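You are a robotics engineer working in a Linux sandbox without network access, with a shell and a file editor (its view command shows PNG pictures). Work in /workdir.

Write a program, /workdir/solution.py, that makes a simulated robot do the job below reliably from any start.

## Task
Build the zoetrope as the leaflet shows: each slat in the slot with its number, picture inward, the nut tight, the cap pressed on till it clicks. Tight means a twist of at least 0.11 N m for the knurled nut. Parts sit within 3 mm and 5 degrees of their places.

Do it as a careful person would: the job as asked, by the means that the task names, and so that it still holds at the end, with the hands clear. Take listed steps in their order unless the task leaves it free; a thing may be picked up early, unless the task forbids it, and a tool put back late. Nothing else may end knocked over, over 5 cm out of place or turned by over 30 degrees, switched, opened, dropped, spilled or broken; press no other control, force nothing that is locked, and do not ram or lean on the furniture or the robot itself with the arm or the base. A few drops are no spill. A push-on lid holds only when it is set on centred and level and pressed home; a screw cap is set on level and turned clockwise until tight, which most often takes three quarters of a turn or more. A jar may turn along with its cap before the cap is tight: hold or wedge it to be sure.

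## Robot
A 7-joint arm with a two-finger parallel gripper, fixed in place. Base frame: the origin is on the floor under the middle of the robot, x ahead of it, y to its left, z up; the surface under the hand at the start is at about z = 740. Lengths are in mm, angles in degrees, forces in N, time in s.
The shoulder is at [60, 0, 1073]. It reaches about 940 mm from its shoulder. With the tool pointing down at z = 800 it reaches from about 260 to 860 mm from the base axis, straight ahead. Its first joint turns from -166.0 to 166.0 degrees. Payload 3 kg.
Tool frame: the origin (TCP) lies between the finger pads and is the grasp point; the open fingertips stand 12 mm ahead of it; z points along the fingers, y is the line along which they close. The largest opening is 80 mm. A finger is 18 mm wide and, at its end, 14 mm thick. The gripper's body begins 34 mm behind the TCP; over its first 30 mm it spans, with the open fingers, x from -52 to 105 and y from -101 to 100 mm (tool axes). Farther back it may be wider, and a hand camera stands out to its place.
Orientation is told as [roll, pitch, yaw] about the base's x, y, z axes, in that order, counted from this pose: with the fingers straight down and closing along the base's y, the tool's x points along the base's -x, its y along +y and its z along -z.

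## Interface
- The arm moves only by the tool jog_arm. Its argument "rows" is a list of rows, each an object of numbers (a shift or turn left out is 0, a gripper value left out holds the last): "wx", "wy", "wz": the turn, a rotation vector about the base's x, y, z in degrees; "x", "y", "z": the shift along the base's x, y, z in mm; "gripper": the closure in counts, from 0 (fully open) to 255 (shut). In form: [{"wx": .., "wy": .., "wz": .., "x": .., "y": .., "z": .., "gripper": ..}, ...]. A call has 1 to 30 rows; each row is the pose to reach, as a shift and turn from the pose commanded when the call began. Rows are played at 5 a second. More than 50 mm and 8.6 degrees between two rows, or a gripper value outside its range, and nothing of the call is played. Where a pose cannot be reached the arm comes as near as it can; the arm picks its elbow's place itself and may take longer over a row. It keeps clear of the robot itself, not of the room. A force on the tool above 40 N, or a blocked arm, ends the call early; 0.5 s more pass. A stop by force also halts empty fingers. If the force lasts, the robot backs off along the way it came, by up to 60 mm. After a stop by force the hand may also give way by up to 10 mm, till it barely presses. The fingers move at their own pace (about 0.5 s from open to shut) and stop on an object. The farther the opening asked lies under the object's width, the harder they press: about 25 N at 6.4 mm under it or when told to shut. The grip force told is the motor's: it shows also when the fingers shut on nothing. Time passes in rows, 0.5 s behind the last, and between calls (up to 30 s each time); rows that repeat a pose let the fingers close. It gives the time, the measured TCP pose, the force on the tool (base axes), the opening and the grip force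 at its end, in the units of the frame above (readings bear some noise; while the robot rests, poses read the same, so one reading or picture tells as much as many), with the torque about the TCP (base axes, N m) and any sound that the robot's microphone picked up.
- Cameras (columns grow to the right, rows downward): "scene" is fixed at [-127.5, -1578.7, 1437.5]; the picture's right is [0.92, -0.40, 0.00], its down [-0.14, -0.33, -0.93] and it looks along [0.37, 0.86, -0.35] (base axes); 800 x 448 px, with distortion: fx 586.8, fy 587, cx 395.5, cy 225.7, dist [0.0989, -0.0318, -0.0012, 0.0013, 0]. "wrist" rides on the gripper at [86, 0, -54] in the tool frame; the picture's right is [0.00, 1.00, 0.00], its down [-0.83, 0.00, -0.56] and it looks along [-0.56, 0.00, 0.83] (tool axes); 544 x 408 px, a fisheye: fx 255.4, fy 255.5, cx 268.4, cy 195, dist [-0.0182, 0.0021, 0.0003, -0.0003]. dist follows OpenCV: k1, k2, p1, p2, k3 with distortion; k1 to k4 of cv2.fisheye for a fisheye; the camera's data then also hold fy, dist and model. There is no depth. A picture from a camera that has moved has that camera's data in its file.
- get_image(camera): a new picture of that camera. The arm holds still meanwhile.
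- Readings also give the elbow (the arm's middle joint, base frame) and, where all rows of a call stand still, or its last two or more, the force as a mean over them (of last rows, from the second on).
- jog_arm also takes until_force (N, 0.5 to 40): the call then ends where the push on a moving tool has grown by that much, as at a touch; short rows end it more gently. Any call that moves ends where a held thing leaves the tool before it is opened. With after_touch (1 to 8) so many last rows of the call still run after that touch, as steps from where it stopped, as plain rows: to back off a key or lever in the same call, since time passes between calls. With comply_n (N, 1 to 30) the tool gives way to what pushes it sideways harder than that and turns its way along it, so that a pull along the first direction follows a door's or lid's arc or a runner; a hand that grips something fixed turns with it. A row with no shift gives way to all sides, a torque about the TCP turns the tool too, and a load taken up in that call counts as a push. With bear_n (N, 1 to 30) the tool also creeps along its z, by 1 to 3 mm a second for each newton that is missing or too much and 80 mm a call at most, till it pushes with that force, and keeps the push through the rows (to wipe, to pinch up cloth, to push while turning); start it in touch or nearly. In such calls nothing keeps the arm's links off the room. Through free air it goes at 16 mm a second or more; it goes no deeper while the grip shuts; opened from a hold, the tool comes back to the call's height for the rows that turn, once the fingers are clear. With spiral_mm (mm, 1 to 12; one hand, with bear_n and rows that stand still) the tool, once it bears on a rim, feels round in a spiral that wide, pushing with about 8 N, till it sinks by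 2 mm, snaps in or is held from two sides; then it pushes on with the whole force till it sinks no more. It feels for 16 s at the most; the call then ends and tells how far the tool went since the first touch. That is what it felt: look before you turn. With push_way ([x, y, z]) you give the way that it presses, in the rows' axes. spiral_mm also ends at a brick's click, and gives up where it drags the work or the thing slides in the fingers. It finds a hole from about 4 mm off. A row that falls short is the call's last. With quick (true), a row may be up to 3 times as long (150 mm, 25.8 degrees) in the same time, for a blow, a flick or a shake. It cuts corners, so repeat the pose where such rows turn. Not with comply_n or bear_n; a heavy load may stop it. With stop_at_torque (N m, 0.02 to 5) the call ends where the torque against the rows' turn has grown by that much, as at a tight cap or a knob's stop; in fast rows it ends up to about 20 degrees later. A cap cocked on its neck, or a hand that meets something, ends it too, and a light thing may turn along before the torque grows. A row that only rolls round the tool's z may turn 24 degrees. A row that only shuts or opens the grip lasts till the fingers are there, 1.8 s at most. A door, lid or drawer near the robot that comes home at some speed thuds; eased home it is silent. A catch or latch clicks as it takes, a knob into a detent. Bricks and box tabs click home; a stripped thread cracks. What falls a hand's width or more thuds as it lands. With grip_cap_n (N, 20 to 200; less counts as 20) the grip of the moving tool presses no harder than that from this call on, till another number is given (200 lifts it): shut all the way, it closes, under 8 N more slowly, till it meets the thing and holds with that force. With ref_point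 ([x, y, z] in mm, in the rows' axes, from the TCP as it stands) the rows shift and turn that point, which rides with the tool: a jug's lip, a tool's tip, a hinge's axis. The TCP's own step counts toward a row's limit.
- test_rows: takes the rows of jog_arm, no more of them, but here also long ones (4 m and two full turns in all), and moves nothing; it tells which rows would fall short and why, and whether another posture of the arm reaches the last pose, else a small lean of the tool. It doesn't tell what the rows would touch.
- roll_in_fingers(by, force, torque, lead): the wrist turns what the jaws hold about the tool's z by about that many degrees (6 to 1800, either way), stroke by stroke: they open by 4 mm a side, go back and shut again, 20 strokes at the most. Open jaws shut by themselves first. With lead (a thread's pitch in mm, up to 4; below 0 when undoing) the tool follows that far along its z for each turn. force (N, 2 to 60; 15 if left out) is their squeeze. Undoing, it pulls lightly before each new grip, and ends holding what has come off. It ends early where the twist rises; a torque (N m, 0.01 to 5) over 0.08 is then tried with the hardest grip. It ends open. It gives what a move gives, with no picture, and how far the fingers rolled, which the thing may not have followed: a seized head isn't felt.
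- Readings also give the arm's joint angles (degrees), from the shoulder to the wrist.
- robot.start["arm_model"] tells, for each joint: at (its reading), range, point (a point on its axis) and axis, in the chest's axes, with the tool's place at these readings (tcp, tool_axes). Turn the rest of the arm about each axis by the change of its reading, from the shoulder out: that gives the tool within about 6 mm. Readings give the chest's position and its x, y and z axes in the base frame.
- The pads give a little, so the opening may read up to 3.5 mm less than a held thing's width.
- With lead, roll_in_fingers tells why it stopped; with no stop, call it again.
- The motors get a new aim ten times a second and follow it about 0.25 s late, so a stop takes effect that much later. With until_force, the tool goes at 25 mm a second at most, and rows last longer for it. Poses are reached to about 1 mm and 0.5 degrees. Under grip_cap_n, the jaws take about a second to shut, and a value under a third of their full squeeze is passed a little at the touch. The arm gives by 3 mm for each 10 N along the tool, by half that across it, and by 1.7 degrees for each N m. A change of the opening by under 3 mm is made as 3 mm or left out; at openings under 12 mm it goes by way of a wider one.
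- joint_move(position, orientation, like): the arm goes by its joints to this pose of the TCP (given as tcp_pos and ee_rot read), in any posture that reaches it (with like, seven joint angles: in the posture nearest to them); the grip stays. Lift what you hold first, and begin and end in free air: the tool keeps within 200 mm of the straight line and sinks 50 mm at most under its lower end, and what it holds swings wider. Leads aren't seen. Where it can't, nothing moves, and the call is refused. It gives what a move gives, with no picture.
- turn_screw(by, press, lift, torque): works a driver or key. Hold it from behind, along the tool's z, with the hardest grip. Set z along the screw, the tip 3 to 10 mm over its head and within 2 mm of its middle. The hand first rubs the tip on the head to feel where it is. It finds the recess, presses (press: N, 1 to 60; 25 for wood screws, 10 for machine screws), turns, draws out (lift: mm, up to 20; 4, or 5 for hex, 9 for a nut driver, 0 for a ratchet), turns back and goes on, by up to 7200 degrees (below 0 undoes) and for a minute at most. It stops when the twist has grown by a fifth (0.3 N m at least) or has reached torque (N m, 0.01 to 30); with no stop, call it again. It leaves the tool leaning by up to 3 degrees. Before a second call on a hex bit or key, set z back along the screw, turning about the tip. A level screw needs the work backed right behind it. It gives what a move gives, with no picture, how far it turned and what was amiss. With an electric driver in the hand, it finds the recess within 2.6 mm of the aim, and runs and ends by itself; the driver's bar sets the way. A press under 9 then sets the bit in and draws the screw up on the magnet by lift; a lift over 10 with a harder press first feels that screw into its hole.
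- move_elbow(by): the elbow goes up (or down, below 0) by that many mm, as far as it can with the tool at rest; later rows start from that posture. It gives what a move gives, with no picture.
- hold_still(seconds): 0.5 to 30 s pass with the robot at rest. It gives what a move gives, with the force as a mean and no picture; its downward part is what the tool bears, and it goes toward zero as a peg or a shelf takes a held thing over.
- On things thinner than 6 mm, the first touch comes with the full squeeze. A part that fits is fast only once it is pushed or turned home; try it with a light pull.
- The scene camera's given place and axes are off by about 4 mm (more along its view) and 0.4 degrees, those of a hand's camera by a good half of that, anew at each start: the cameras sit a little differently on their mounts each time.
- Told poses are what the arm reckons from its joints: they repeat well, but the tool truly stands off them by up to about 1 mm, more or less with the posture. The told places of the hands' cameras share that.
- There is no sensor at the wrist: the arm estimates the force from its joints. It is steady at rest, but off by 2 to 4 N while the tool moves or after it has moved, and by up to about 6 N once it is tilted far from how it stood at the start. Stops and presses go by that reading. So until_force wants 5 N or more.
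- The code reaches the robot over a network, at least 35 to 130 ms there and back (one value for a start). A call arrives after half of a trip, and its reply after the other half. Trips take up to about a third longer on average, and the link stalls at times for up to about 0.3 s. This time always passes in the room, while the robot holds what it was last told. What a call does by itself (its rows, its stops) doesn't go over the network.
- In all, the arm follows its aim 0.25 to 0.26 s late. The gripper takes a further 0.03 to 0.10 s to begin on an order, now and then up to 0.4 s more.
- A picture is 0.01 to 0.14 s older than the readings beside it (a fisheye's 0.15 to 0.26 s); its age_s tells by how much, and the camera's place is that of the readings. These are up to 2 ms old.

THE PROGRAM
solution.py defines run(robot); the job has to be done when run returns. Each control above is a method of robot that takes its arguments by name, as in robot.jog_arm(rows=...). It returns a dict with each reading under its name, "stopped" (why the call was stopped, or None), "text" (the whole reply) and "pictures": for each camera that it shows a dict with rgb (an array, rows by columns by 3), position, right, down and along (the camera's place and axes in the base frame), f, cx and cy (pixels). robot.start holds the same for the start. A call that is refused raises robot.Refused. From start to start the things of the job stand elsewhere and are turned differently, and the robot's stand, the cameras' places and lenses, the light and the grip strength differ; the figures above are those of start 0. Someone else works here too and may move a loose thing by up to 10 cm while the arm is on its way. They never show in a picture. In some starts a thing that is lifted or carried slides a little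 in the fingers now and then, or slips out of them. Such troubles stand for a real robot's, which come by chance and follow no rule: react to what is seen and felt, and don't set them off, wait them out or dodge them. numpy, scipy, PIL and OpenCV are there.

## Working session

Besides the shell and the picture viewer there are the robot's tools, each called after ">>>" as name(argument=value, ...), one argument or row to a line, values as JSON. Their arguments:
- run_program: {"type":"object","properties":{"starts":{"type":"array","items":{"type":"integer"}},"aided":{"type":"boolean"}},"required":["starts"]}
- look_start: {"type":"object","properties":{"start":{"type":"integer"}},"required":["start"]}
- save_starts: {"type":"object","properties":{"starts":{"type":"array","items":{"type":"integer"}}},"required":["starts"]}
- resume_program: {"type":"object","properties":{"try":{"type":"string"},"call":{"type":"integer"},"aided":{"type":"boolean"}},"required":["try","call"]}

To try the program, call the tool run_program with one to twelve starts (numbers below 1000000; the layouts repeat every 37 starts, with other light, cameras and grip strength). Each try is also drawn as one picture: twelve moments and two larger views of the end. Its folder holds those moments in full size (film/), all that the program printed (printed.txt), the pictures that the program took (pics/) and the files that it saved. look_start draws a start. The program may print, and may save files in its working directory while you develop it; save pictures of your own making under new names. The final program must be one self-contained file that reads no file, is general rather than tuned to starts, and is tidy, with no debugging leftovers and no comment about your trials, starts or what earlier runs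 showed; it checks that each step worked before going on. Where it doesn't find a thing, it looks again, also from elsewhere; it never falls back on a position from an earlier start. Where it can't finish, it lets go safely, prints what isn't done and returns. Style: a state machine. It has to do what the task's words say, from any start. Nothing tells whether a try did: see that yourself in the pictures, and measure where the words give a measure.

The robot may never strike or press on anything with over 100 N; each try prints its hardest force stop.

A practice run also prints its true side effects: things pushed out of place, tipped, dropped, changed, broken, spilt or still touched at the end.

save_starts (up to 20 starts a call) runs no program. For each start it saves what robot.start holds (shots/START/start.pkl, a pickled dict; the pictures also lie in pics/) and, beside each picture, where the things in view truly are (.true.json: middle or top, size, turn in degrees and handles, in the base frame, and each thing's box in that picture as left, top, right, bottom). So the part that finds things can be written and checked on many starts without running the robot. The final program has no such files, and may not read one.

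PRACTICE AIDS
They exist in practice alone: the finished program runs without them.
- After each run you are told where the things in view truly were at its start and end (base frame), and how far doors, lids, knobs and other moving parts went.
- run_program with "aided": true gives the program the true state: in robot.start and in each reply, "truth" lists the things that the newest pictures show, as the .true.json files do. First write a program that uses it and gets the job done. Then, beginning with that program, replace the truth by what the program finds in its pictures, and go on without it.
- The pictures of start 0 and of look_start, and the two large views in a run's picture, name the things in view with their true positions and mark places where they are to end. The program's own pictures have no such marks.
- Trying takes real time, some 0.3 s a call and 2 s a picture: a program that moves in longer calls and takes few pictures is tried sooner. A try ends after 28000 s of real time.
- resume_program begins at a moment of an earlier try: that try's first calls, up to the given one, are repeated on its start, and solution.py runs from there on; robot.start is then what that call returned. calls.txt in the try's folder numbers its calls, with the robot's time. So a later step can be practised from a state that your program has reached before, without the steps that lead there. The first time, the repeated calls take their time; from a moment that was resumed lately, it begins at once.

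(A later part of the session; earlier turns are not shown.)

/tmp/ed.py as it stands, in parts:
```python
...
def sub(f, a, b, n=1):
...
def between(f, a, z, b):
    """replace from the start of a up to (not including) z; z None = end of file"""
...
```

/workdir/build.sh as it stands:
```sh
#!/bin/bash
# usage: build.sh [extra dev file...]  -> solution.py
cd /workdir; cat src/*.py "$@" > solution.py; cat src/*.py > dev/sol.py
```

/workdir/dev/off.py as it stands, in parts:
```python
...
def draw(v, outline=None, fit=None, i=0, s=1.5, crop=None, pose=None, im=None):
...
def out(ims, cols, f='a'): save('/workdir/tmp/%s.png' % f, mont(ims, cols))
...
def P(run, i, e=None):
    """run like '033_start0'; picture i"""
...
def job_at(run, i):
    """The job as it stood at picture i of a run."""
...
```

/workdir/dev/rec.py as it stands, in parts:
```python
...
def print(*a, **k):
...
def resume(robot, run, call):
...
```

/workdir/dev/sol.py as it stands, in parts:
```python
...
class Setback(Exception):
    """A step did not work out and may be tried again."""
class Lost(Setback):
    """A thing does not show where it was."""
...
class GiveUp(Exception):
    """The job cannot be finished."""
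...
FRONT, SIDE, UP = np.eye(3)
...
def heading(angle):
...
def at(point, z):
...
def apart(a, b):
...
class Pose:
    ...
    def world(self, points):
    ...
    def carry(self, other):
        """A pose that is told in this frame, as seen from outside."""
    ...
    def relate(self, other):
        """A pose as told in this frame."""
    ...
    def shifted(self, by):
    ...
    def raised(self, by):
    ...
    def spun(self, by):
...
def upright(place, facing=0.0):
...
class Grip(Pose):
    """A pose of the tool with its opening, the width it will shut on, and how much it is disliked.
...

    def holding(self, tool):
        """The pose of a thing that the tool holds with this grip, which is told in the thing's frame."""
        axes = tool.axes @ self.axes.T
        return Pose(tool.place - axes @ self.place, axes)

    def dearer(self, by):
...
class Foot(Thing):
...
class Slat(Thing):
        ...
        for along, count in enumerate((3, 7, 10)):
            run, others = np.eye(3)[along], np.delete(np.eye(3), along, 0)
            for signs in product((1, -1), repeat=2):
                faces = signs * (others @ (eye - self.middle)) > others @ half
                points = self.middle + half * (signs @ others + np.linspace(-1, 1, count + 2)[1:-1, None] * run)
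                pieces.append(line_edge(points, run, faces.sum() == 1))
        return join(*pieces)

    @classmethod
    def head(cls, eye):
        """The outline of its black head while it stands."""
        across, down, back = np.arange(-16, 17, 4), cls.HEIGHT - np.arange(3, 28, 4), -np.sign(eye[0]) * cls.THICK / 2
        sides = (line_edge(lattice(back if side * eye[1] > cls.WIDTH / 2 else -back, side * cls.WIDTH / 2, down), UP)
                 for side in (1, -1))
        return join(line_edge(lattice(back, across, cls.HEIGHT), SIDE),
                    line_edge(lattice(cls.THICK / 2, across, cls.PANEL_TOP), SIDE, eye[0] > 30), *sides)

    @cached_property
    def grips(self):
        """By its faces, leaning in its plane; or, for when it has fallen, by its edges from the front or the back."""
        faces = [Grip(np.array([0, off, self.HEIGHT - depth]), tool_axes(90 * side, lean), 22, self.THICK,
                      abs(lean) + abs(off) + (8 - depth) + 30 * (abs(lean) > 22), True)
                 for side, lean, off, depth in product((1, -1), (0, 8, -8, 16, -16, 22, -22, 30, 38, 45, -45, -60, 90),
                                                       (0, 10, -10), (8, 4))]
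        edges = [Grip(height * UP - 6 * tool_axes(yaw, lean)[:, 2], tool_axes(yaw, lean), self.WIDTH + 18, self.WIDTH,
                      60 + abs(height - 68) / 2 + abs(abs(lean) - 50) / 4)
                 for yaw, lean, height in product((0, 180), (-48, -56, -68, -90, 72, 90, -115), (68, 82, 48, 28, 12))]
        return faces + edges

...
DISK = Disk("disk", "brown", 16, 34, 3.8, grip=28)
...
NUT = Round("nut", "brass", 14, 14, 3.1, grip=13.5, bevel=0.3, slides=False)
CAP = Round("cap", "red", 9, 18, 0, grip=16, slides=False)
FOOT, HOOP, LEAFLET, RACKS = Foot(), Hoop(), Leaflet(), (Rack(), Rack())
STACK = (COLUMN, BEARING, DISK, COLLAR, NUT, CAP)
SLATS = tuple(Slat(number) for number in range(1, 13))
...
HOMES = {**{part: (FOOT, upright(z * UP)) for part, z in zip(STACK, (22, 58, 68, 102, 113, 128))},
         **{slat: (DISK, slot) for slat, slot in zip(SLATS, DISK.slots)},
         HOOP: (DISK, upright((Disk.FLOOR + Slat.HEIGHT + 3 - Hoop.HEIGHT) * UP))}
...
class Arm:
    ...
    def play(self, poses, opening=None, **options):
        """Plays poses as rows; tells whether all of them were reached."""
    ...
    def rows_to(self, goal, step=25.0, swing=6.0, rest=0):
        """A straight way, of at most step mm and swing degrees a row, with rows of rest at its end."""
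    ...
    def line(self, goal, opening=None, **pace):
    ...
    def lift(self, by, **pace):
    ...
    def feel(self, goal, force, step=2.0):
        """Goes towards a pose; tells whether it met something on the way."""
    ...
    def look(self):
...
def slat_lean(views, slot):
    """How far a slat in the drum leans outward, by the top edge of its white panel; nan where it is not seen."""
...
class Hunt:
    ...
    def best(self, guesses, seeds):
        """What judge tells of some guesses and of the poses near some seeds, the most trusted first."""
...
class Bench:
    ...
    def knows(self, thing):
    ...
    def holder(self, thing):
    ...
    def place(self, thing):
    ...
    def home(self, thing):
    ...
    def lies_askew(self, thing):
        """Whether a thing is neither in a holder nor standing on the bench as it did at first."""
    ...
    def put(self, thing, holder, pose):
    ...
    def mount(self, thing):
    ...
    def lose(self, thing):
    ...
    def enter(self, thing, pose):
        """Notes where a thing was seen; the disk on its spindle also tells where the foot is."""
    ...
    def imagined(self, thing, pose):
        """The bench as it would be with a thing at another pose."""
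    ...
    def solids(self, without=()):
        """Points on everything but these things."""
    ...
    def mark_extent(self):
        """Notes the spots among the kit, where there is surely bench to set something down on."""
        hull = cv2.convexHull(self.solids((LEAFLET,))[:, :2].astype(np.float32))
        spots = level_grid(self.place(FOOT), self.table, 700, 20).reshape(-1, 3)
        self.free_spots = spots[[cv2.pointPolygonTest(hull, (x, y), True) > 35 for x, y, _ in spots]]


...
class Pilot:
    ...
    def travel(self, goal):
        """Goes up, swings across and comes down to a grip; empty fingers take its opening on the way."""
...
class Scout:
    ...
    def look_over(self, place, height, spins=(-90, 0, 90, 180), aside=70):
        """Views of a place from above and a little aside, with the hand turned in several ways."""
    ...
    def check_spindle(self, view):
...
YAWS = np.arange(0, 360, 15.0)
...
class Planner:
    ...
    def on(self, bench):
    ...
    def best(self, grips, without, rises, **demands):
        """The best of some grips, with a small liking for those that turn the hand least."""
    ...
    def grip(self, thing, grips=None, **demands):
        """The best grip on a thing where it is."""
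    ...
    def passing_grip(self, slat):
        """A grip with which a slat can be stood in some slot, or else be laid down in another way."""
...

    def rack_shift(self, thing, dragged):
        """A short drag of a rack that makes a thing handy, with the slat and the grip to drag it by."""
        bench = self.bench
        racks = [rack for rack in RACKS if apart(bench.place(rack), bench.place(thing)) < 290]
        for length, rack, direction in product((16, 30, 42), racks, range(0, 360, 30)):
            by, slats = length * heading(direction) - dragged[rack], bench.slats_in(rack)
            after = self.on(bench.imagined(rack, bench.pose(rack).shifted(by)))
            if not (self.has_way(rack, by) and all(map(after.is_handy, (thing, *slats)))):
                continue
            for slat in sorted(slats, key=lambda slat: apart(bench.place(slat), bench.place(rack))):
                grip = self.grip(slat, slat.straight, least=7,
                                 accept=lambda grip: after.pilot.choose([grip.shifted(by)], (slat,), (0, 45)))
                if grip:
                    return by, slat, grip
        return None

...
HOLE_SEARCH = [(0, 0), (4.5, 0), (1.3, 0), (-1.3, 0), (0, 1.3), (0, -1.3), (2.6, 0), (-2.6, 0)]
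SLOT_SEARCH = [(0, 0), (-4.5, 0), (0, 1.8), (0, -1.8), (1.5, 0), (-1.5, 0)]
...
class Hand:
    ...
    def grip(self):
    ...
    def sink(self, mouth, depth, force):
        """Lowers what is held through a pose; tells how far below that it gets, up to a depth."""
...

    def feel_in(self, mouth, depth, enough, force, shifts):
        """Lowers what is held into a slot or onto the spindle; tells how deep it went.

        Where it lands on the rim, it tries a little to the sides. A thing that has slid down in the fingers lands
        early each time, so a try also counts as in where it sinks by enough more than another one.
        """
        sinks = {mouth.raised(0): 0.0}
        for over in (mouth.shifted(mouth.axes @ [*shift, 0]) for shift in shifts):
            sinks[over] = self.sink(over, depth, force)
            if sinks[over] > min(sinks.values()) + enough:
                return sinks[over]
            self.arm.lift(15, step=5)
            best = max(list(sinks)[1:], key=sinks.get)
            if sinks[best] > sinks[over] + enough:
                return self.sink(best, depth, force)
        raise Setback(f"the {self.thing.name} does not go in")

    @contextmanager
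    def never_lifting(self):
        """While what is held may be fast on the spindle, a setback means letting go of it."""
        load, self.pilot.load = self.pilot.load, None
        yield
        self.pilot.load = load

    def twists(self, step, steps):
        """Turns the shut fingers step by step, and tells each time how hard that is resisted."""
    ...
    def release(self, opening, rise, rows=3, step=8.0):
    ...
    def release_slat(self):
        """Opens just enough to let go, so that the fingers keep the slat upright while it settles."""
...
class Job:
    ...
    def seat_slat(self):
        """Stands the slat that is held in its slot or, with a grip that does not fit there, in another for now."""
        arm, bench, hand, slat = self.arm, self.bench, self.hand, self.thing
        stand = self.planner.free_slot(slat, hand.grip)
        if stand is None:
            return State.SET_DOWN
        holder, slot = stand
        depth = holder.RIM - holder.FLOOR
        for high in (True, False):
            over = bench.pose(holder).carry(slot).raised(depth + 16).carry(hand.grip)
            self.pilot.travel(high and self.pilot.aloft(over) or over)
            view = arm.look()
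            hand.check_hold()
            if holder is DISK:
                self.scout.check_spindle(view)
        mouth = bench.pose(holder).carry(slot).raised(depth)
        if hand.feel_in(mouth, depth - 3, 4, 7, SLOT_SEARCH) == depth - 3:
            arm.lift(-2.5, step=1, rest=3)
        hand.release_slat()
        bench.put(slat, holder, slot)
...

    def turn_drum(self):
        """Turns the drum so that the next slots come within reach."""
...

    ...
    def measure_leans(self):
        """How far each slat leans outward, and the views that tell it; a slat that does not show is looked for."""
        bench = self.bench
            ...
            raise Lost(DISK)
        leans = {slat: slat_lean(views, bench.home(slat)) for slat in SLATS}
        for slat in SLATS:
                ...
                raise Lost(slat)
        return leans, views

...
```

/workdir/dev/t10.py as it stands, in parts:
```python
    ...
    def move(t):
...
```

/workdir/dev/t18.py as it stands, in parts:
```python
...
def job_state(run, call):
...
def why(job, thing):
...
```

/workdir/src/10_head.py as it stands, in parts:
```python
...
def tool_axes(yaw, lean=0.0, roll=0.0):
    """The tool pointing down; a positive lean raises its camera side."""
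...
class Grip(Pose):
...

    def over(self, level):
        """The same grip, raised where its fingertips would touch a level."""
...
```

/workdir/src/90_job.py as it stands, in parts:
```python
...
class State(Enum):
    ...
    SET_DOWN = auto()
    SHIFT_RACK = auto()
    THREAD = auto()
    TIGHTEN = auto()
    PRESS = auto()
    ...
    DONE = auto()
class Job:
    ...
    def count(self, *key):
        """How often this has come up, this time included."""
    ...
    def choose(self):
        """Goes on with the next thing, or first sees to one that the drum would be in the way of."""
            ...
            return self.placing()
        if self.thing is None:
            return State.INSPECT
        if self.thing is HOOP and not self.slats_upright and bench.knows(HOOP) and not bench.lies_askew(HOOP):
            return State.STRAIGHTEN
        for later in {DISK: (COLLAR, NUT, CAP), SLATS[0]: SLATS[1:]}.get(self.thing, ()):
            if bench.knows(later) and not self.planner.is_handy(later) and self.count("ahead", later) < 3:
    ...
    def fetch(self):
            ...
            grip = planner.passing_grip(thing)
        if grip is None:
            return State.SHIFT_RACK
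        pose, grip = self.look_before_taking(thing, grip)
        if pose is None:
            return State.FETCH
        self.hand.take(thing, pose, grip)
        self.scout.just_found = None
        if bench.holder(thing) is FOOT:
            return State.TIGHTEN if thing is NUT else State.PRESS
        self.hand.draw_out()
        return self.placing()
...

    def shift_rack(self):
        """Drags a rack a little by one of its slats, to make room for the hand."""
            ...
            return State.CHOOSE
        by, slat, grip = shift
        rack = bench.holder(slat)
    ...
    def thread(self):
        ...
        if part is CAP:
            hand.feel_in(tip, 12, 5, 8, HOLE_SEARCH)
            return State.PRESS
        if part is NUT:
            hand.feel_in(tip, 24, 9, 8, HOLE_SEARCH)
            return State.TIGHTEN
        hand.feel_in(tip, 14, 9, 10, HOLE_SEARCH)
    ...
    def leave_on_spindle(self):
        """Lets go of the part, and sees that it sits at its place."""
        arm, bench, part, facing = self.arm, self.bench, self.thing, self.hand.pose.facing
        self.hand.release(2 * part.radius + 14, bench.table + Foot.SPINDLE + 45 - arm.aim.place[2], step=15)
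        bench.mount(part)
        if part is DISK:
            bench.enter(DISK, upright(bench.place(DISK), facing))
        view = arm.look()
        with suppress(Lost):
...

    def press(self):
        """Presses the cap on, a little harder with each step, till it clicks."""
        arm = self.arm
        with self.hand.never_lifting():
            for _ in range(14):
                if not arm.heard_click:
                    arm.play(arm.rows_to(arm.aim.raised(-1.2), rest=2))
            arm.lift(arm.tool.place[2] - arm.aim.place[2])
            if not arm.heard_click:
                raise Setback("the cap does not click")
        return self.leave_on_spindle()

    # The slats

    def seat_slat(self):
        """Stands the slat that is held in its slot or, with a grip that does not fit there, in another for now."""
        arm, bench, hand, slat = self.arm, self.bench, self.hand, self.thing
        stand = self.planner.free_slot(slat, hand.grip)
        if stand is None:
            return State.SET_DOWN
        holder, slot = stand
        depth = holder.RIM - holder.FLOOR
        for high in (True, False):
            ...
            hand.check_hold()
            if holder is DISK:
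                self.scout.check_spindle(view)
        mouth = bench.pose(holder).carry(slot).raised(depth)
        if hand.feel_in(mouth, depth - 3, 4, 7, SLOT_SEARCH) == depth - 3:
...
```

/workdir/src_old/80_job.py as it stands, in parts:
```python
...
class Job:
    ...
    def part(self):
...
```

```bash
cd /workdir/dev; cat > t19.py <<'E'
from t18 import *
job = job_at('042_start13', 77); b = job.bench
job = job_state('042_start13', 467); b = job.bench; b.away.discard(SLATS[2]); b.done.remove(SLATS[2])
why(job, SLATS[2])
job = job_state('042_start2', 703); b = job.bench; b.away.discard(SLATS[8])
why(job, SLATS[8])
out([draw(P('042_start13', 74)), draw(P('042_start13', 93)), draw(P('042_start2', 112)), draw(P('042_start13', 162))], 2)
E
python3 t19.py | sed 's/np.float64//g'
```

```text
slat 3 [746.81 263.57 740.93] [[-0.   -0.15  0.99]
 [ 0.   -0.99 -0.15]
 [ 1.    0.    0.  ]]
   (False, 66, 18, [False, False], [(12.0), (0.4), (0.0), (0.0)], [False, False])
   (False, 72, 18, [False, False], [(19.7), (3.4), (11.4), (3.5)], [False, False])
   (False, 76, 18, [True, True], [(0.0), (0.0), (0.0), (0.0)], [True, True])
   (False, 86, 18, [True, True], [(0.0), (2.8), (0.0), (0.0)], [True, True])
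   (False, 94, 18, [True, True], [(0.0), (8.6), (0.0), (0.9)], [True, True])
   (False, 70, 0, [True, True], [(0.0), (0.0), (0.0), (0.0)], [True, True])
   (False, 77, 0, [True, True], [(0.0), (0.0), (0.0), (0.0)], [True, True])
   (False, 80, 0, [True, True], [(0.0), (0.5), (0.0), (0.0)], [True, True])
   (False, 90, 0, [True, True], [(0.0), (9.2), (0.0), (0.8)], [True, True])
   (False, 98, 0, [True, True], [(0.0), (17.0), (0.0), (8.6)], [True, True])
   (False, 60, 42, [False, False], [(11.9), (8.2), (19.7), (14.0)], [False, False])
   (False, 68, 42, [False, False], [(13.4), (20.7), (23.5), (27.4)], [False, False])
   (False, 70, 42, [False, False], [(9.9), (0.0), (10.1), (0.0)], [False, False])
   (False, 80, 42, [False, False], [(0.0), (0.0), (0.0), (0.0)], [False, False])
   (False, 88, 42, [False, False], [(0.0), (0.0), (0.0), (0.0)], [False, False])
   (False, 62, 34, [False, False], [(15.6), (2.6), (19.7), (7.8)], [False, False])
   (False, 68, 34, [False, False], [(20.3), (14.7), (20.8), (21.0)], [False, False])
   (False, 72, 34, [False, False], [(14.8), (0.0), (3.9), (0.0)], [False, False])
   (False, 82, 34, [False, False], [(0.0), (0.0), (0.0), (0.0)], [False, False])
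   (False, 90, 34, [False, False], [(0.0), (0.4), (0.0), (0.0)], [False, False])
   (False, 64, 22, [False, False], [(19.7), (0.4), (5.7), (0.0)], [False, False])
   (False, 72, 22, [False, False], [(19.7), (6.3), (18.8), (7.8)], [False, False])
   (False, 74, 22, [False, False], [(1.4), (0.0), (0.0), (0.0)], [False, False])
   (False, 84, 22, [True, True], [(0.0), (0.4), (0.0), (0.0)], [True, True])
   (False, 92, 22, [True, True], [(0.0), (6.7), (0.0), (0.7)], [True, True])
   (False, 70, 0, [True, True], [(0.0), (0.0), (0.0), (0.0)], [True, True])
   (False, 77, 0, [True, True], [(0.0), (0.0), (0.0), (0.0)], [True, True])
   (False, 80, 0, [True, True], [(0.0), (0.5), (0.0), (0.0)], [True, True])
   (False, 90, 0, [True, True], [(0.0), (9.2), (0.0), (0.8)], [True, True])
   (False, 98, 0, [True, True], [(0.0), (17.0), (0.0), (8.6)], [True, True])
   (False, 76, 25, [True, True], [(0.0), (2.9), (0.0), (0.0)], [True, True])
   (False, 83, 25, [True, True], [(0.0), (0.0), (0.0), (0.0)], [True, True])
   (False, 86, 25, [True, True], [(0.0), (11.8), (0.0), (1.6)], [True, True])
   (False, 96, 25, [True, True], [(0.0), (22.4), (0.0), (8.1)], [False, True])
   (False, 104, 25, [True, True], [(0.0), (30.2), (0.0), (14.9)], [False, True])
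slat 9 [505.99 239.02 741.72] [[-0.   -0.95 -0.3 ]
 [-0.   -0.3   0.95]
 [-1.    0.   -0.  ]]
   (False, 60, 42, [True, True], [(0.0), (36.7), (0.0), (16.7)], [True, True])
   (False, 68, 42, [True, True], [(0.0), (36.8), (0.0), (16.8)], [True, True])
   (False, 70, 42, [True, True], [(0.0), (40.6), (0.0), (24.2)], [True, True])
   (False, 80, 42, [True, True], [(0.0), (51.9), (2.9), (34.1)], [True, True])
   (False, 88, 42, [True, True], [(0.0), (56.3), (12.7), (44.9)], [True, True])
   (False, 62, 34, [True, True], [(0.0), (41.8), (0.0), (21.8)], [True, True])
   (False, 68, 34, [True, True], [(0.0), (41.8), (0.0), (21.8)], [True, True])
   (False, 72, 34, [True, True], [(0.0), (46.4), (0.0), (29.7)], [True, True])
   (False, 82, 34, [True, True], [(0.0), (58.0), (14.4), (42.8)], [True, True])
   (False, 90, 34, [True, True], [(0.0), (50.2), (8.7), (34.5)], [True, True])
   (False, 64, 22, [True, True], [(0.0), (48.5), (0.0), (28.7)], [True, True])
   (False, 72, 22, [True, True], [(0.0), (48.1), (0.0), (28.1)], [True, True])
   (False, 74, 22, [True, True], [(0.0), (47.1), (11.6), (29.7)], [True, True])
   (False, 84, 22, [True, True], [(0.0), (39.9), (3.9), (22.6)], [True, True])
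   (False, 92, 22, [True, True], [(0.0), (34.2), (0.0), (17.1)], [True, True])
   (False, 70, 0, [True, True], [(0.0), (11.3), (10.9), (10.9)], [True, True])
   (False, 77, 0, [True, True], [(0.0), (21.1), (5.4), (20.8)], [True, True])
   (False, 80, 0, [True, True], [(0.0), (3.0), (0.0), (0.0)], [True, True])
   (False, 90, 0, [True, True], [(0.0), (3.0), (0.0), (0.0)], [False, True])
   (False, 98, 0, [True, True], [(0.0), (3.0), (0.0), (0.0)], [False, True])
   (False, 76, 25, [True, True], [(0.0), (0.0), (0.0), (0.0)], [False, True])
   (False, 83, 25, [True, True], [(0.0), (1.6), (0.0), (1.2)], [True, True])
   (False, 86, 25, [True, True], [(0.0), (0.0), (0.0), (0.0)], [False, True])
   (False, 96, 25, [True, True], [(0.0), (0.0), (0.0), (0.0)], [False, True])
   (False, 104, 25, [True, True], [(0.0), (0.0), (0.0), (0.0)], [False, True])
   (False, 66, 18, [True, True], [(0.0), (50.5), (2.9), (30.9)], [False, False])
   (False, 72, 18, [True, True], [(0.0), (49.9), (0.0), (29.9)], [False, False])
   (False, 76, 18, [True, True], [(0.0), (57.2), (15.9), (40.9)], [False, False])
   (False, 86, 18, [True, True], [(0.0), (43.1), (34.9), (41.1)], [False, False])
   (False, 94, 18, [True, True], [(0.0), (30.4), (27.5), (27.4)], [False, False])
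   (False, 70, 0, [True, True], [(0.0), (58.5), (17.4), (40.2)], [True, True])
   (False, 77, 0, [True, True], [(0.0), (55.5), (5.4), (35.6)], [True, True])
   (False, 80, 0, [True, True], [(0.0), (42.7), (35.2), (42.7)], [True, True])
   (False, 90, 0, [True, True], [(0.0), (25.5), (25.5), (25.5)], [False, True])
   (False, 98, 0, [True, True], [(0.0), (13.1), (12.6), (13.1)], [False, True])
```

View /workdir/tmp/a.png

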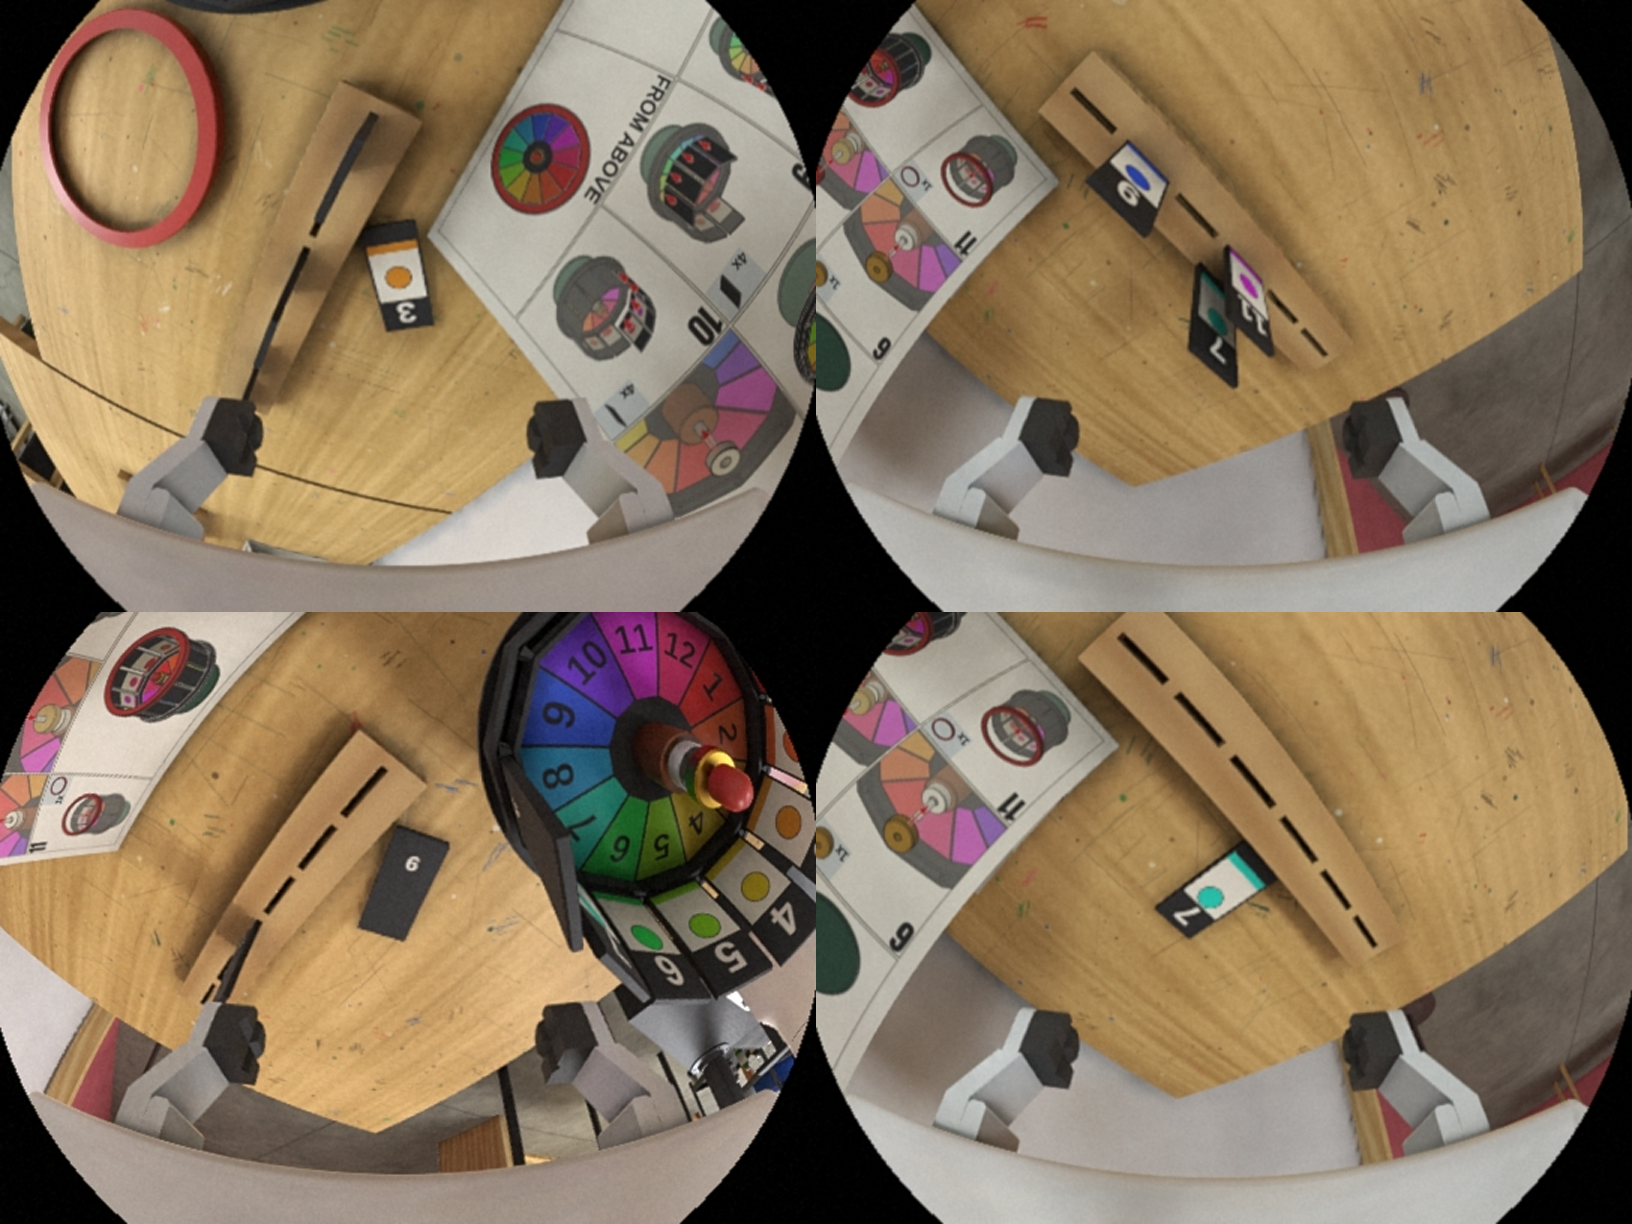

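```bash
cd /workdir; sed -n '/DROPPED cap/,/^FETCH slat 1/p' runs/042_start13/log.txt | cut -c1-200; awk '$1>=255 && $1<=272' runs/042_start13/calls.txt | cut -c1-220; grep -h "heard: snap" runs/0{38,39,41,42}*/log.txt | cut -c1-150
```

```text
  TROUBLE DROPPED cap at [360.  79. 882.]
RECOVER cap t=450 p=38 c=219
  TROUBLE DROPPED cap at [360.  79. 882.]
SEARCH cap t=454 p=38 c=222
FETCH cap t=475 p=42 c=236
THREAD cap t=487 p=43 c=246
   sink 7.9 of 12.0 [454.3 306.  875.4] [1.0, -0.2, 0.7]
PRESS cap t=498 p=44 c=253
  TROUBLE the cap does not click
RECOVER cap t=515 p=44 c=268
FETCH cap t=520 p=44 c=271
  TROUBLE the cap is not where it was
SEARCH cap t=520 p=44 c=271
   hunt p48 0.75 0.28 0.22 0.21 0.21 -0.06 -0.26 [455. 306. 878.] tilt 6 true tilt 0 err [ 1. -1. -1.]
   hunt p52 0.88 0.85 0.84 0.84 [455. 306. 878.] tilt 1
   FOUND cap foot [454. 306. 878.] tilt 0
   slow SEARCH 8
FETCH cap t=563 p=52 c=298
PRESS cap t=576 p=53 c=307
   ! 316 jog_arm t=586 [455.2, 306.3, 883.1] 16.6  ['heard: snap'] 20.6 
FETCH slat 1 t=590 p=54 c=321
255 500.8 s jog_arm
256 502.0 s jog_arm
257 503.1 s jog_arm
258 504.3 s jog_arm
259 505.4 s jog_arm
260 506.6 s jog_arm
261 507.7 s jog_arm
262 508.9 s jog_arm
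263 510.1 s jog_arm
264 511.2 s jog_arm
265 512.4 s jog_arm
266 513.5 s jog_arm
267 514.7 s jog_arm
268 515.4 s jog_arm
269 517.5 s hold_still
270 518.6 s jog_arm
271 519.8 s jog_arm
272 521.0 s jog_arm
   ! 222 jog_arm t=460 [436.6, 423.9, 883.9] 17.0  ['heard: snap'] 
   ! 243 jog_arm t=544 [521.2, 530.9, 884.9] 16.8  ['heard: snap'] 
   ! 291 jog_arm t=582 [294.6, 404.1, 884.4] 16.6  ['heard: snap'] 
   ! 239 jog_arm t=502 [458.7, 260.5, 883.9] 16.6  ['heard: snap'] 
   ! 240 jog_arm t=530 [408.9, 448.0, 883.7] 16.8  ['heard: snap'] 
   ! 229 jog_arm t=489 [375.2, -70.2, 883.9] 16.6 stopped in row 13: the force on the tool changed by as much as was asked; the commanded pose now lie
   ! 271 jog_arm t=545 [372.3, -70.5, 883.7] 16.6  ['heard: snap'] 
   ! 233 jog_arm t=507 [480.7, 50.6, 883.6] 16.8  ['heard: snap'] 
   ! 224 jog_arm t=478 [270.1, 264.8, 883.2] 16.9  ['heard: snap'] 
   ! 242 jog_arm t=509 [353.5, 325.7, 884.0] 17.0  ['heard: snap'] 
   ! 244 jog_arm t=518 [289.6, -293.6, 883.7] 16.8  ['heard: snap'] 
   ! 244 jog_arm t=505 [356.7, 440.4, 884.3] 16.8  ['heard: snap'] 
   ! 256 jog_arm t=530 [457.8, 328.6, 883.2] 17.2  ['heard: snap'] 
   ! 224 jog_arm t=484 [375.5, 418.4, 884.4] 16.8  ['heard: snap'] 
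   ! 247 jog_arm t=537 [521.1, 531.8, 884.0] 16.8  ['heard: snap'] 14.7 
   ! 269 jog_arm t=526 [294.7, 405.4, 884.6] 16.6  ['heard: snap'] 16.6 
   ! 316 jog_arm t=586 [455.2, 306.3, 883.1] 16.6  ['heard: snap'] 20.6 
   ! 269 jog_arm t=538 [480.2, 50.4, 883.6] 16.8  ['heard: snap'] 14.7 
```

```bash
cd /workdir; cat > dev/y7.py <<'E'


def run(robot):
    job = resume(robot, '042_start13', 253); arm = job.arm
    for i in range(14):
        arm.play(arm.rows_to(arm.aim.raised(-1.2), rest=2))
        builtins.print(i, arm.aim.place[2].round(1), arm.tool.place, arm.reply['wrist_force'], arm.gap, arm.reply['grasp_force'], arm.heard, arm.reply['stopped'])
        if arm.heard_click: break
E
./build.sh dev/rec.py dev/y7.py
```

```text
(no output)
```

>>> resume_program(
  try="042_start13",
  call=253,
  aided=true,
)

```text
start 13: the program ran to its end; ended at 515 s after 14 calls; force stops 0; side effects: zoetrope nut is still touched; zoetrope cap is still touched; picture: runs/043_start13/film.png
truly, at the start (base frame, mm): iron foot middle [455.0, 307.0, 809.0], turned 147.0 degrees; wooden column middle [108.0, 658.0, 758.0], turned -151.0 degrees; thrust bearing middle [338.0, 433.0, 745.0], turned -93.0 degrees; slotted drum disk middle [153.0, 381.0, 757.0], turned 128.0 degrees; nylon collar middle [597.0, -101.0, 744.0], turned -133.0 degrees; picture slat middle [669.0, 238.0, 794.0], turned -48.0 degrees; picture slat middle [230.0, 665.0, 794.0], turned -39.0 degrees; picture slat middle [739.0, 162.0, 794.0], turned -48.0 degrees; picture slat middle [310.0, 599.0, 794.0], turned -39.0 degrees; picture slat middle [391.0, 532.0, 794.0], turned -39.0 degrees; picture slat middle [809.0, 85.0, 794.0], turned -48.0 degrees; picture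 slat middle [190.0, 698.0, 794.0], turned -39.0 degrees; picture slat middle [704.0, 200.0, 794.0], turned -48.0 degrees; picture slat middle [351.0, 565.0, 794.0], turned -39.0 degrees; picture slat middle [774.0, 123.0, 794.0], turned -48.0 degrees; picture slat middle [270.0, 632.0, 794.0], turned -39.0 degrees
truly, at the end (base frame, mm): iron foot middle [454.0, 307.0, 809.0], turned 145.0 degrees; slotted drum disk middle [454.0, 307.0, 825.0], turned 134.0 degrees; nylon collar middle [455.0, 307.0, 846.0], turned -135.0 degrees; picture slat middle [669.0, 238.0, 794.0], turned -48.0 degrees; picture slat middle [230.0, 665.0, 794.0], turned -39.0 degrees; picture slat middle [310.0, 599.0, 794.0], turned -39.0 degrees; picture slat middle [391.0, 532.0, 794.0], turned -39.0 degrees; picture slat middle [190.0, 698.0, 794.0], turned -39.0 degrees; picture slat middle [704.0, 200.0, 794.0], turned -48.0 degrees; picture slat middle [351.0, 565.0, 794.0], turned -39.0 degrees; picture slat middle [270.0, 632.0, 794.0], turned -39.0 degrees; picture slat middle [634.0, 277.0, 794.0], turned -48.0 degrees; rim hoop middle [544.0, 102.0, 747.0], turned -39.0 degrees; knurled nut middle [454.0, 307.0, 859.0], turned -115.0 degrees; spindle cap middle [455.0, 307.0, 878.0], turned -170.0 degrees; zoetrope leaflet middle [635.0, 512.0, 873.0], turned -45.0 degrees
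0 882.5 [454.7 306.4 883.9] [0.8, -0.3, 2.7] 17.0 28.7  None
1 881.3 [454.9 306.6 883.8] [0.3, -0.6, 4.8] 17.0 29.0  None
2 880.1 [454.8 306.7 883.8] [0.9, -0.6, 8.7] 17.0 28.7  None
3 878.9 [454.9 307.1 883.6] [0.2, -1.0, 11.0] 17.0 28.9  None
4 877.7 [455.  306.9 883.6] [-1.2, -0.2, 13.1] 17.0 28.9  None
5 876.5 [455.  307.  883.6] [-1.3, -2.0, 15.4] 17.0 29.0  None
6 875.3 [455.1 307.  883.4] [-2.8, -1.0, 17.4] 17.0 29.5  None
7 874.1 [455.  307.1 882.2] [-2.9, -1.6, 17.5] 17.0 29.4  None
8 872.9 [455.  307.  880.6] [-2.0, 0.5, 16.4] 17.2 28.5  None
9 871.7 [455.1 307.1 879.3] [-2.4, 0.5, 18.0] 17.2 29.3  None
10 870.5 [455.2 307.1 878.4] [-2.2, -0.4, 18.5] 17.0 28.2  None
11 869.3 [455.2 307.1 878.4] [-2.9, -1.0, 20.9] 17.0 28.8  None
12 868.1 [455.2 307.1 878.4] [-3.7, -1.5, 23.0] 17.0 29.0  None
13 866.9 [455.2 307.2 878.4] [-4.3, -1.9, 25.3] 17.0 29.3  None
```

```bash
cd /workdir; cat dev/ed.py; cd dev; python3 - <<'E'
from ed import *
sub('70_bench', 'self.solids((LEAFLET,))[:, :2].astype(np.float32))', 'self.solids((LEAFLET,))[1:, :2].astype(np.float32))')
sub('15_kit', '''(0, 10, -10), (8, 4))]''', '''(0, 10, -10), (8, 4, -3))]''')
sub('15_kit', '''abs(lean) + abs(off) + (8 - depth) + 30 * (abs(lean) > 22), True)''', '''abs(lean) + abs(off) + (8 - depth) + 30 * (abs(lean) > 22) + 50 * (depth < 0), True)''')
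sub('10_head', '''    def over(self, level):''', '''    @classmethod
    def poke(cls, point, yaw, lean=0.0):
        """The shut fingers with their tips on a point."""
        axes = tool_axes(yaw, lean)
        return cls(point - axes @ [-9 * np.sign(lean), 0, 12], axes, 0, 0, abs(lean))

    def over(self, level):''')
E
python3 - <<'E'
import numpy as np
exec(open('/workdir/src/10_head.py').read())
for lean in (24, -24):
    a = tool_axes(0, lean); print(lean, a.round(2), (a @ [9,0,12]).round(1), (a @ [-9,0,12]).round(1))
E
```

```text
import sys
def sub(f, a, b, n=1):
    p='/workdir/src/'+f; s=open(p).read()
    assert s.count(a)>=1, (f, a)
    assert n==0 or s.count(a)==n, (f, a, s.count(a))
    open(p,'w').write(s.replace(a,b))
def between(f, a, z, b):
    """replace from the start of a up to (not including) z; z None = end of file"""
    p='/workdir/src/'+f; s=open(p).read()
    assert s.count(a)==1, (f, a, s.count(a)); i=s.index(a); j=len(s) if z is None else s.index(z, i+1)
    open(p,'w').write(s[:i]+b+s[j:])
24 [[-0.91  0.   -0.41]
 [ 0.    1.    0.  ]
 [ 0.41  0.   -0.91]] [-13.1   0.   -7.3] [  3.3   0.  -14.6]
-24 [[-0.91  0.    0.41]
 [ 0.    1.    0.  ]
 [-0.41  0.   -0.91]] [ -3.3   0.  -14.6] [13.1  0.  -7.3]Traceback (most recent call last):
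  File "<stdin>", line 2, in <module>
  File "/workdir/dev/ed.py", line 3, in sub
    p='/workdir/src/'+f; s=open(p).read()
                           ~~~~^^^
FileNotFoundError: [Errno 2] No such file or directory: '/workdir/src/70_bench'
```

```bash
cd /workdir/dev; sed -i "s#p='/workdir/src/'+f;#p='/workdir/src/'+f.replace('.py','')+'.py';#" ed.py; python3 - <<'E'
from ed import *
sub('70_bench', 'self.solids((LEAFLET,))[:, :2].astype(np.float32))', 'self.solids((LEAFLET,))[1:, :2].astype(np.float32))')
between('15_kit', '        faces = [Grip(np.array([0, off', '        edges = [Grip', '''        leans = (0, 8, -8, 16, -16, 22, -22, 30, 38, 45, -45, -60, 90)
        faces = [Grip(np.array([0, off, self.HEIGHT - depth]), tool_axes(90 * side, lean), 22, self.THICK,
                      abs(lean) + 30 * (abs(lean) > 22) + abs(off) + cost, True)
                 for side, lean, off, (depth, cost) in product((1, -1), leans, (0, 10, -10), ((8, 0), (4, 4), (-3, 60)))]
''')
sub('10_head', '''    def holding(self, tool):''', '''    @classmethod
    def poke(cls, point, yaw, lean=0.0):
        """The shut fingers with their lowest edge on a point."""
        axes = tool_axes(yaw, lean)
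        return cls(point - axes @ [-9 * np.sign(lean), 0, 12], axes, 0, 0, abs(lean))

    def holding(self, tool):''')
sub('80_plan', '''    def rack_shift(self, thing, dragged):''', '''    def drag(self, thing):
        """The way of the shut fingers that press on a thing and slide it to where it can be gripped."""
        bench, pose = self.bench, self.bench.pose(thing)
        points, solids = pose.world(thing.points), bench.solids((thing,))
        low, inside = cKDTree(solids[solids[:, 2] < bench.table + 30, :2]), cKDTree(bench.free_spots[:, :2])
        tops = (at(spot, points[np.hypot(*(points - spot).T[:2]) < 15, 2].max())
                for spot in pose.world(thing.middle * [[1], [0.4], [1.6]]))
        pokes = [Grip.poke(top, yaw, lean).dearer(apart(top, pose.world(thing.middle)) / 3)
                 for top, yaw, lean in product(tops, YAWS, (0, 15, -15, 30, -30, 45))]
        pivot = upright(pose.world(thing.middle))
        for length, spin, direction in product((25, 50, 80, 120, 170), (0, 40, -40, 80, -80), range(0, 360, 30)):
            moves = [pivot.shifted(share * length * heading(direction)).spun(share * spin)
                     for share in np.linspace(0, 1, length // 20 + 3)]
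            way = [move.carry(pivot.relate(pose)) for move in moves]
            crowding = [(low.query(step.world(thing.points)[:, :2])[0] < 9).sum() for step in way]
            outside = inside.query([move.place[:2] for move in moves])[0]
            if crowding[-1] or np.diff(crowding).max() > 0 or outside[-1] > max(20, outside[0]):
                continue
            if not self.on(bench.imagined(thing, way[-1])).grip(thing, filter(from_above, thing.grips), least=14):
                continue

            def along(poke):
                return [move.carry(pivot.relate(poke)) for move in moves]

            poke = self.best(pokes, (thing,), (0, 30), accept=lambda poke: all(
                self.pilot.choose([step], (thing,)) for step in along(poke)[::-1]))
            if poke:
                return along(poke)
        return None

    def rack_shift(self, thing, dragged):''')
sub('90_job', '''    SHIFT_RACK = auto()
''', '''    SHIFT_RACK = auto()
    DRAG = auto()
''')
sub('90_job', '''        if grip is None:
            return State.SHIFT_RACK
''', '''        if grip is None:
            return State.DRAG if bench.lies_askew(thing) else State.SHIFT_RACK
        if thing in SLATS and not grip.true:
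            self.scout.check_spindle(*self.scout.look_over(bench.place(DISK), 230, (90,)))
''')
sub('90_job', '''        if bench.holder(thing) is FOOT:
            return State.TIGHTEN if thing is NUT else State.PRESS
''', '''        if bench.holder(thing) is FOOT:
            return State.TIGHTEN
''')
sub('90_job', '''        if self.thing is None:
            return State.INSPECT
''', '''        if self.thing is None:
            return State.INSPECT
        if self.thing is CAP and bench.knows(CAP) and bench.holder(CAP):
            return State.PRESS
''')
between('90_job', '''    def shift_rack(self):''', '''        by, slat, grip = shift''', '''    def drag(self):
        """Slides a thing under the fingertips out of a place where it cannot be gripped."""
        arm, bench, thing = self.arm, self.bench, self.thing
        way = self.planner.drag(thing)
        if way is None:
            raise GiveUp(f"there is no way to take hold of the {thing.name}")
        self.pilot.travel(way[0].raised(25))
        self.scout.just_found = None
        if arm.feel(way[0].raised(-8), 7):
            start, pose = arm.aim, way[0].relate(bench.pose(thing))
            for step in way[1:]:
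                arm.play(arm.rows_to(replace(step, place=at(step.place, start.place[2])), step=6, swing=4))
            bench.enter(thing, way[-1].carry(pose))
        arm.lift(25, step=8)
        return State.CHOOSE

    def shift_rack(self):
        """Drags a rack a little by one of its slats, to make room for the hand."""
        arm, bench = self.arm, self.bench
        shift = self.planner.rack_shift(self.thing, self.dragged)
        if shift is None:
            self.counts["ahead", self.thing] = 3
            return State.DRAG if self.thing is bench.next and not bench.holder(self.thing) else State.CHOOSE
''')
sub('90_job', '''            hand.feel_in(tip, 12, 5, 8, HOLE_SEARCH)
            return State.PRESS
''', '''            hand.feel_in(tip, 12, 5, 8, HOLE_SEARCH)
            hand.release(2 * CAP.radius + 14, 30)
            bench.put(CAP, FOOT, HOMES[CAP][1].raised(1))
            return State.PRESS
''')
between('90_job', '''    def press(self):''', '''    # The slats''', '''    def press(self):
        """Presses on the cap with the shut fingers, a little harder with each step, till it clicks."""
        arm, top = self.arm, self.bench.home(CAP).world(CAP.height * UP)
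        poke = self.planner.best((Grip.poke(top, yaw) for yaw in YAWS), (FOOT, *STACK), (0, 20))
        if poke is None:
            raise GiveUp("the cap is out of reach")
        self.pilot.travel(poke.raised(20))
        self.scout.check_spindle(arm.look())
        poke = replace(poke, place=at(self.bench.place(FOOT), poke.place[2]))
        arm.line(poke.raised(12), rest=1)
        if not arm.feel(poke.raised(-4), 8):
            raise Lost(CAP)
        step = min(1.5 * self.count("press"), 4.5)
        for _ in range(int(24 / step)):
            if arm.heard_click or not arm.play(arm.rows_to(arm.aim.raised(-step), rest=2)):
                break
        arm.line(poke.raised(5), step=8)
        if not arm.heard_click:
            raise Setback("the cap does not click")
        return self.leave_on_spindle()

''')
sub('90_job', '''        arm, bench, part, facing = self.arm, self.bench, self.thing, self.hand.pose.facing
        self.hand.release(2 * part.radius + 14, bench.table + Foot.SPINDLE + 45 - arm.aim.place[2], step=15)
        bench.mount(part)
        if part is DISK:
            bench.enter(DISK, upright(bench.place(DISK), facing))
''', '''        arm, bench, part = self.arm, self.bench, self.thing
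        bench.mount(part)
        if part is DISK:
            bench.enter(DISK, upright(bench.place(DISK), self.hand.pose.facing))
        self.hand.release(2 * part.radius + 14, bench.table + Foot.SPINDLE + 45 - arm.aim.place[2], step=15)
''')
sub('90_job', '''            if holder is DISK:
                self.scout.check_spindle(view)
''', '''            if holder is DISK and hand.grip.true:
                self.scout.check_spindle(view)
''')
E
grep -n "shift is None" -A6 ../src/90_job.py
```

```text
178:        if shift is None:
179-            self.counts["ahead", self.thing] = 3
180-            return State.DRAG if self.thing is bench.next and not bench.holder(self.thing) else State.CHOOSE
181-        by, slat, grip = shift
182-        rack = bench.holder(slat)
183-        pose, grip = self.look_before_taking(slat, grip)
184-        if pose:
```

```bash
cd /workdir/dev; python3 - <<'E'
from ed import *
sub('90_job', 'return State.DRAG if self.thing is bench.next and not bench.holder(self.thing) else State.CHOOSE', 'return State.DRAG if self.thing is bench.next else State.CHOOSE')
sub('90_job', 'way = self.planner.drag(thing)', 'way = None if bench.holder(thing) else self.planner.drag(thing)')
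between('85_hand', '    def feel_in(self', '    @contextmanager', '''    def feel_in(self, mouth, depth, enough, force, shifts):
        """Lowers what is held into a slot or onto the spindle; tells whether it went to this depth at the first go.

        Where it lands on the rim, it tries a little to the sides. A thing that has slid down in the fingers lands
        early each time, so a try also counts as in where it sinks by enough more than another one.
        """
        sinks = {}
        for over in (mouth.shifted(mouth.axes @ [*shift, 0]) for shift in shifts):
            sinks[over] = self.sink(over, depth, force)
            if sinks[over] > min(0, *sinks.values()) + enough:
                return list(sinks.values()) == [depth]
            self.arm.lift(15, step=5)
            best = max(sinks, key=sinks.get)
            if sinks[best] > sinks[over] + enough:
                self.sink(best, depth, force)
                return False
        raise Setback(f"the {self.thing.name} does not go in")

''')
between('90_job', '''        if hand.feel_in(mouth, depth - 3''', '''    def turn_drum''', '''        smooth = hand.feel_in(mouth, depth - 3, 4, 7, SLOT_SEARCH)
        if not arm.reply["stopped"]:
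            arm.lift(-2.5, step=1, rest=3)
        hand.release_slat()
        bench.put(slat, holder, slot)
        self.slats_upright = False
        if not (smooth and true_grip):
            self.measure_leans()
        return State.CHOOSE

''')
sub('90_job', '''        holder, slot = stand
        depth = holder.RIM - holder.FLOOR
''', '''        holder, slot = stand
        depth, true_grip = holder.RIM - holder.FLOOR, hand.grip.true
''')
sub('90_job', 'if holder is DISK and hand.grip.true:', 'if holder is DISK and true_grip:')
between('90_job', '''        leans = {slat: slat_lean''', '''        return leans, views''', '''        leans = {slat: slat_lean(views, bench.home(slat)) for slat in bench.done if slat in SLATS}
        for slat, lean in leans.items():
            if not abs(lean) < 6 and self.count("unseen", slat) < 3:
                bench.lose(slat)
                raise Lost(slat)
''')
sub('90_job', 'How far each slat leans outward, and the views that tell it; a slat that does not show is looked for.', 'How far each seated slat leans outward, and the views that tell it; one that is amiss is looked for.')
E
cd ..; ./build.sh; cd dev; cat > t19.py <<'E'
from t18 import *
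for run, call, s in (('042_start13', 467, 2), ('042_start2', 703, 8), ('042_start13', 595, 6)):
    job = job_state(run, call); b = job.bench; thing = SLATS[s]; b.away.discard(thing); b.done = [t for t in b.done if t is not thing]; b.mark_extent()
    t0 = time.time(); g = job.planner.passing_grip(thing); print('grip', g and (g.cost, g.tilt), time.time() - t0)
    t0 = time.time(); way = job.planner.drag(thing)
    print(b.pose(thing).world(thing.middle), way and [(w.place, round(w.facing), round(180 - w.tilt)) for w in (way[0], way[-1])], time.time() - t0)
E
python3 t19.py
```

```text
grip None 0.12881135940551758
[746.81 263.57 740.93] None 0.5063846111297607
grip None 0.2786397933959961
[505.99 239.02 741.72] [(array([505.99, 239.02, 756.22]), 105, 0), (array([484.33, 226.52, 756.22]), 105, 0)] 0.3063209056854248
grip (np.float64(95.28807740174537), 179.74340502775414) 0.5444986820220947
[290.15 647.53 804.37] [(array([290.15, 647.53, 864.39]), 60, 0), (array([220.87, 607.53, 864.39]), 60, 0)] 0.16987872123718262
```

```bash
cd /workdir/dev; cat > t20.py <<'E'
from t18 import *
def topview(job, extra=(), f='a', s=1.2):
    b = job.bench; im = np.full((1100, 1100, 3), 255, np.uint8); c = b.place(FOOT)
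    def px(p): return (int(550 - (p[1] - c[1]) * s), int(550 - (p[0] - c[0]) * s))
    for p in b.free_spots: cv2.circle(im, px(p), 1, (0, 200, 0), -1)
    for p in b.solids()[1:]: cv2.circle(im, px(p), 1, (0, 0, 255) if p[2] < b.table + 30 else (int(min(255, p[2] - b.table + 50)), 0, 0), -1)
    for p in extra: cv2.circle(im, px(p), 2, (255, 0, 255), -1)
    for r in (260, 800): cv2.circle(im, px([60, 0]), int(r * s), (150, 150, 150), 1)
    return im
if __name__ == '__main__':
    job = job_state('042_start13', 467); b = job.bench; thing = SLATS[2]; b.away.discard(thing); b.done = [t for t in b.done if t is not thing]; b.mark_extent()
    out([topview(job)[150:850, 150:950]], 1)
E
python3 t20.py
```

```text
(no output)
```

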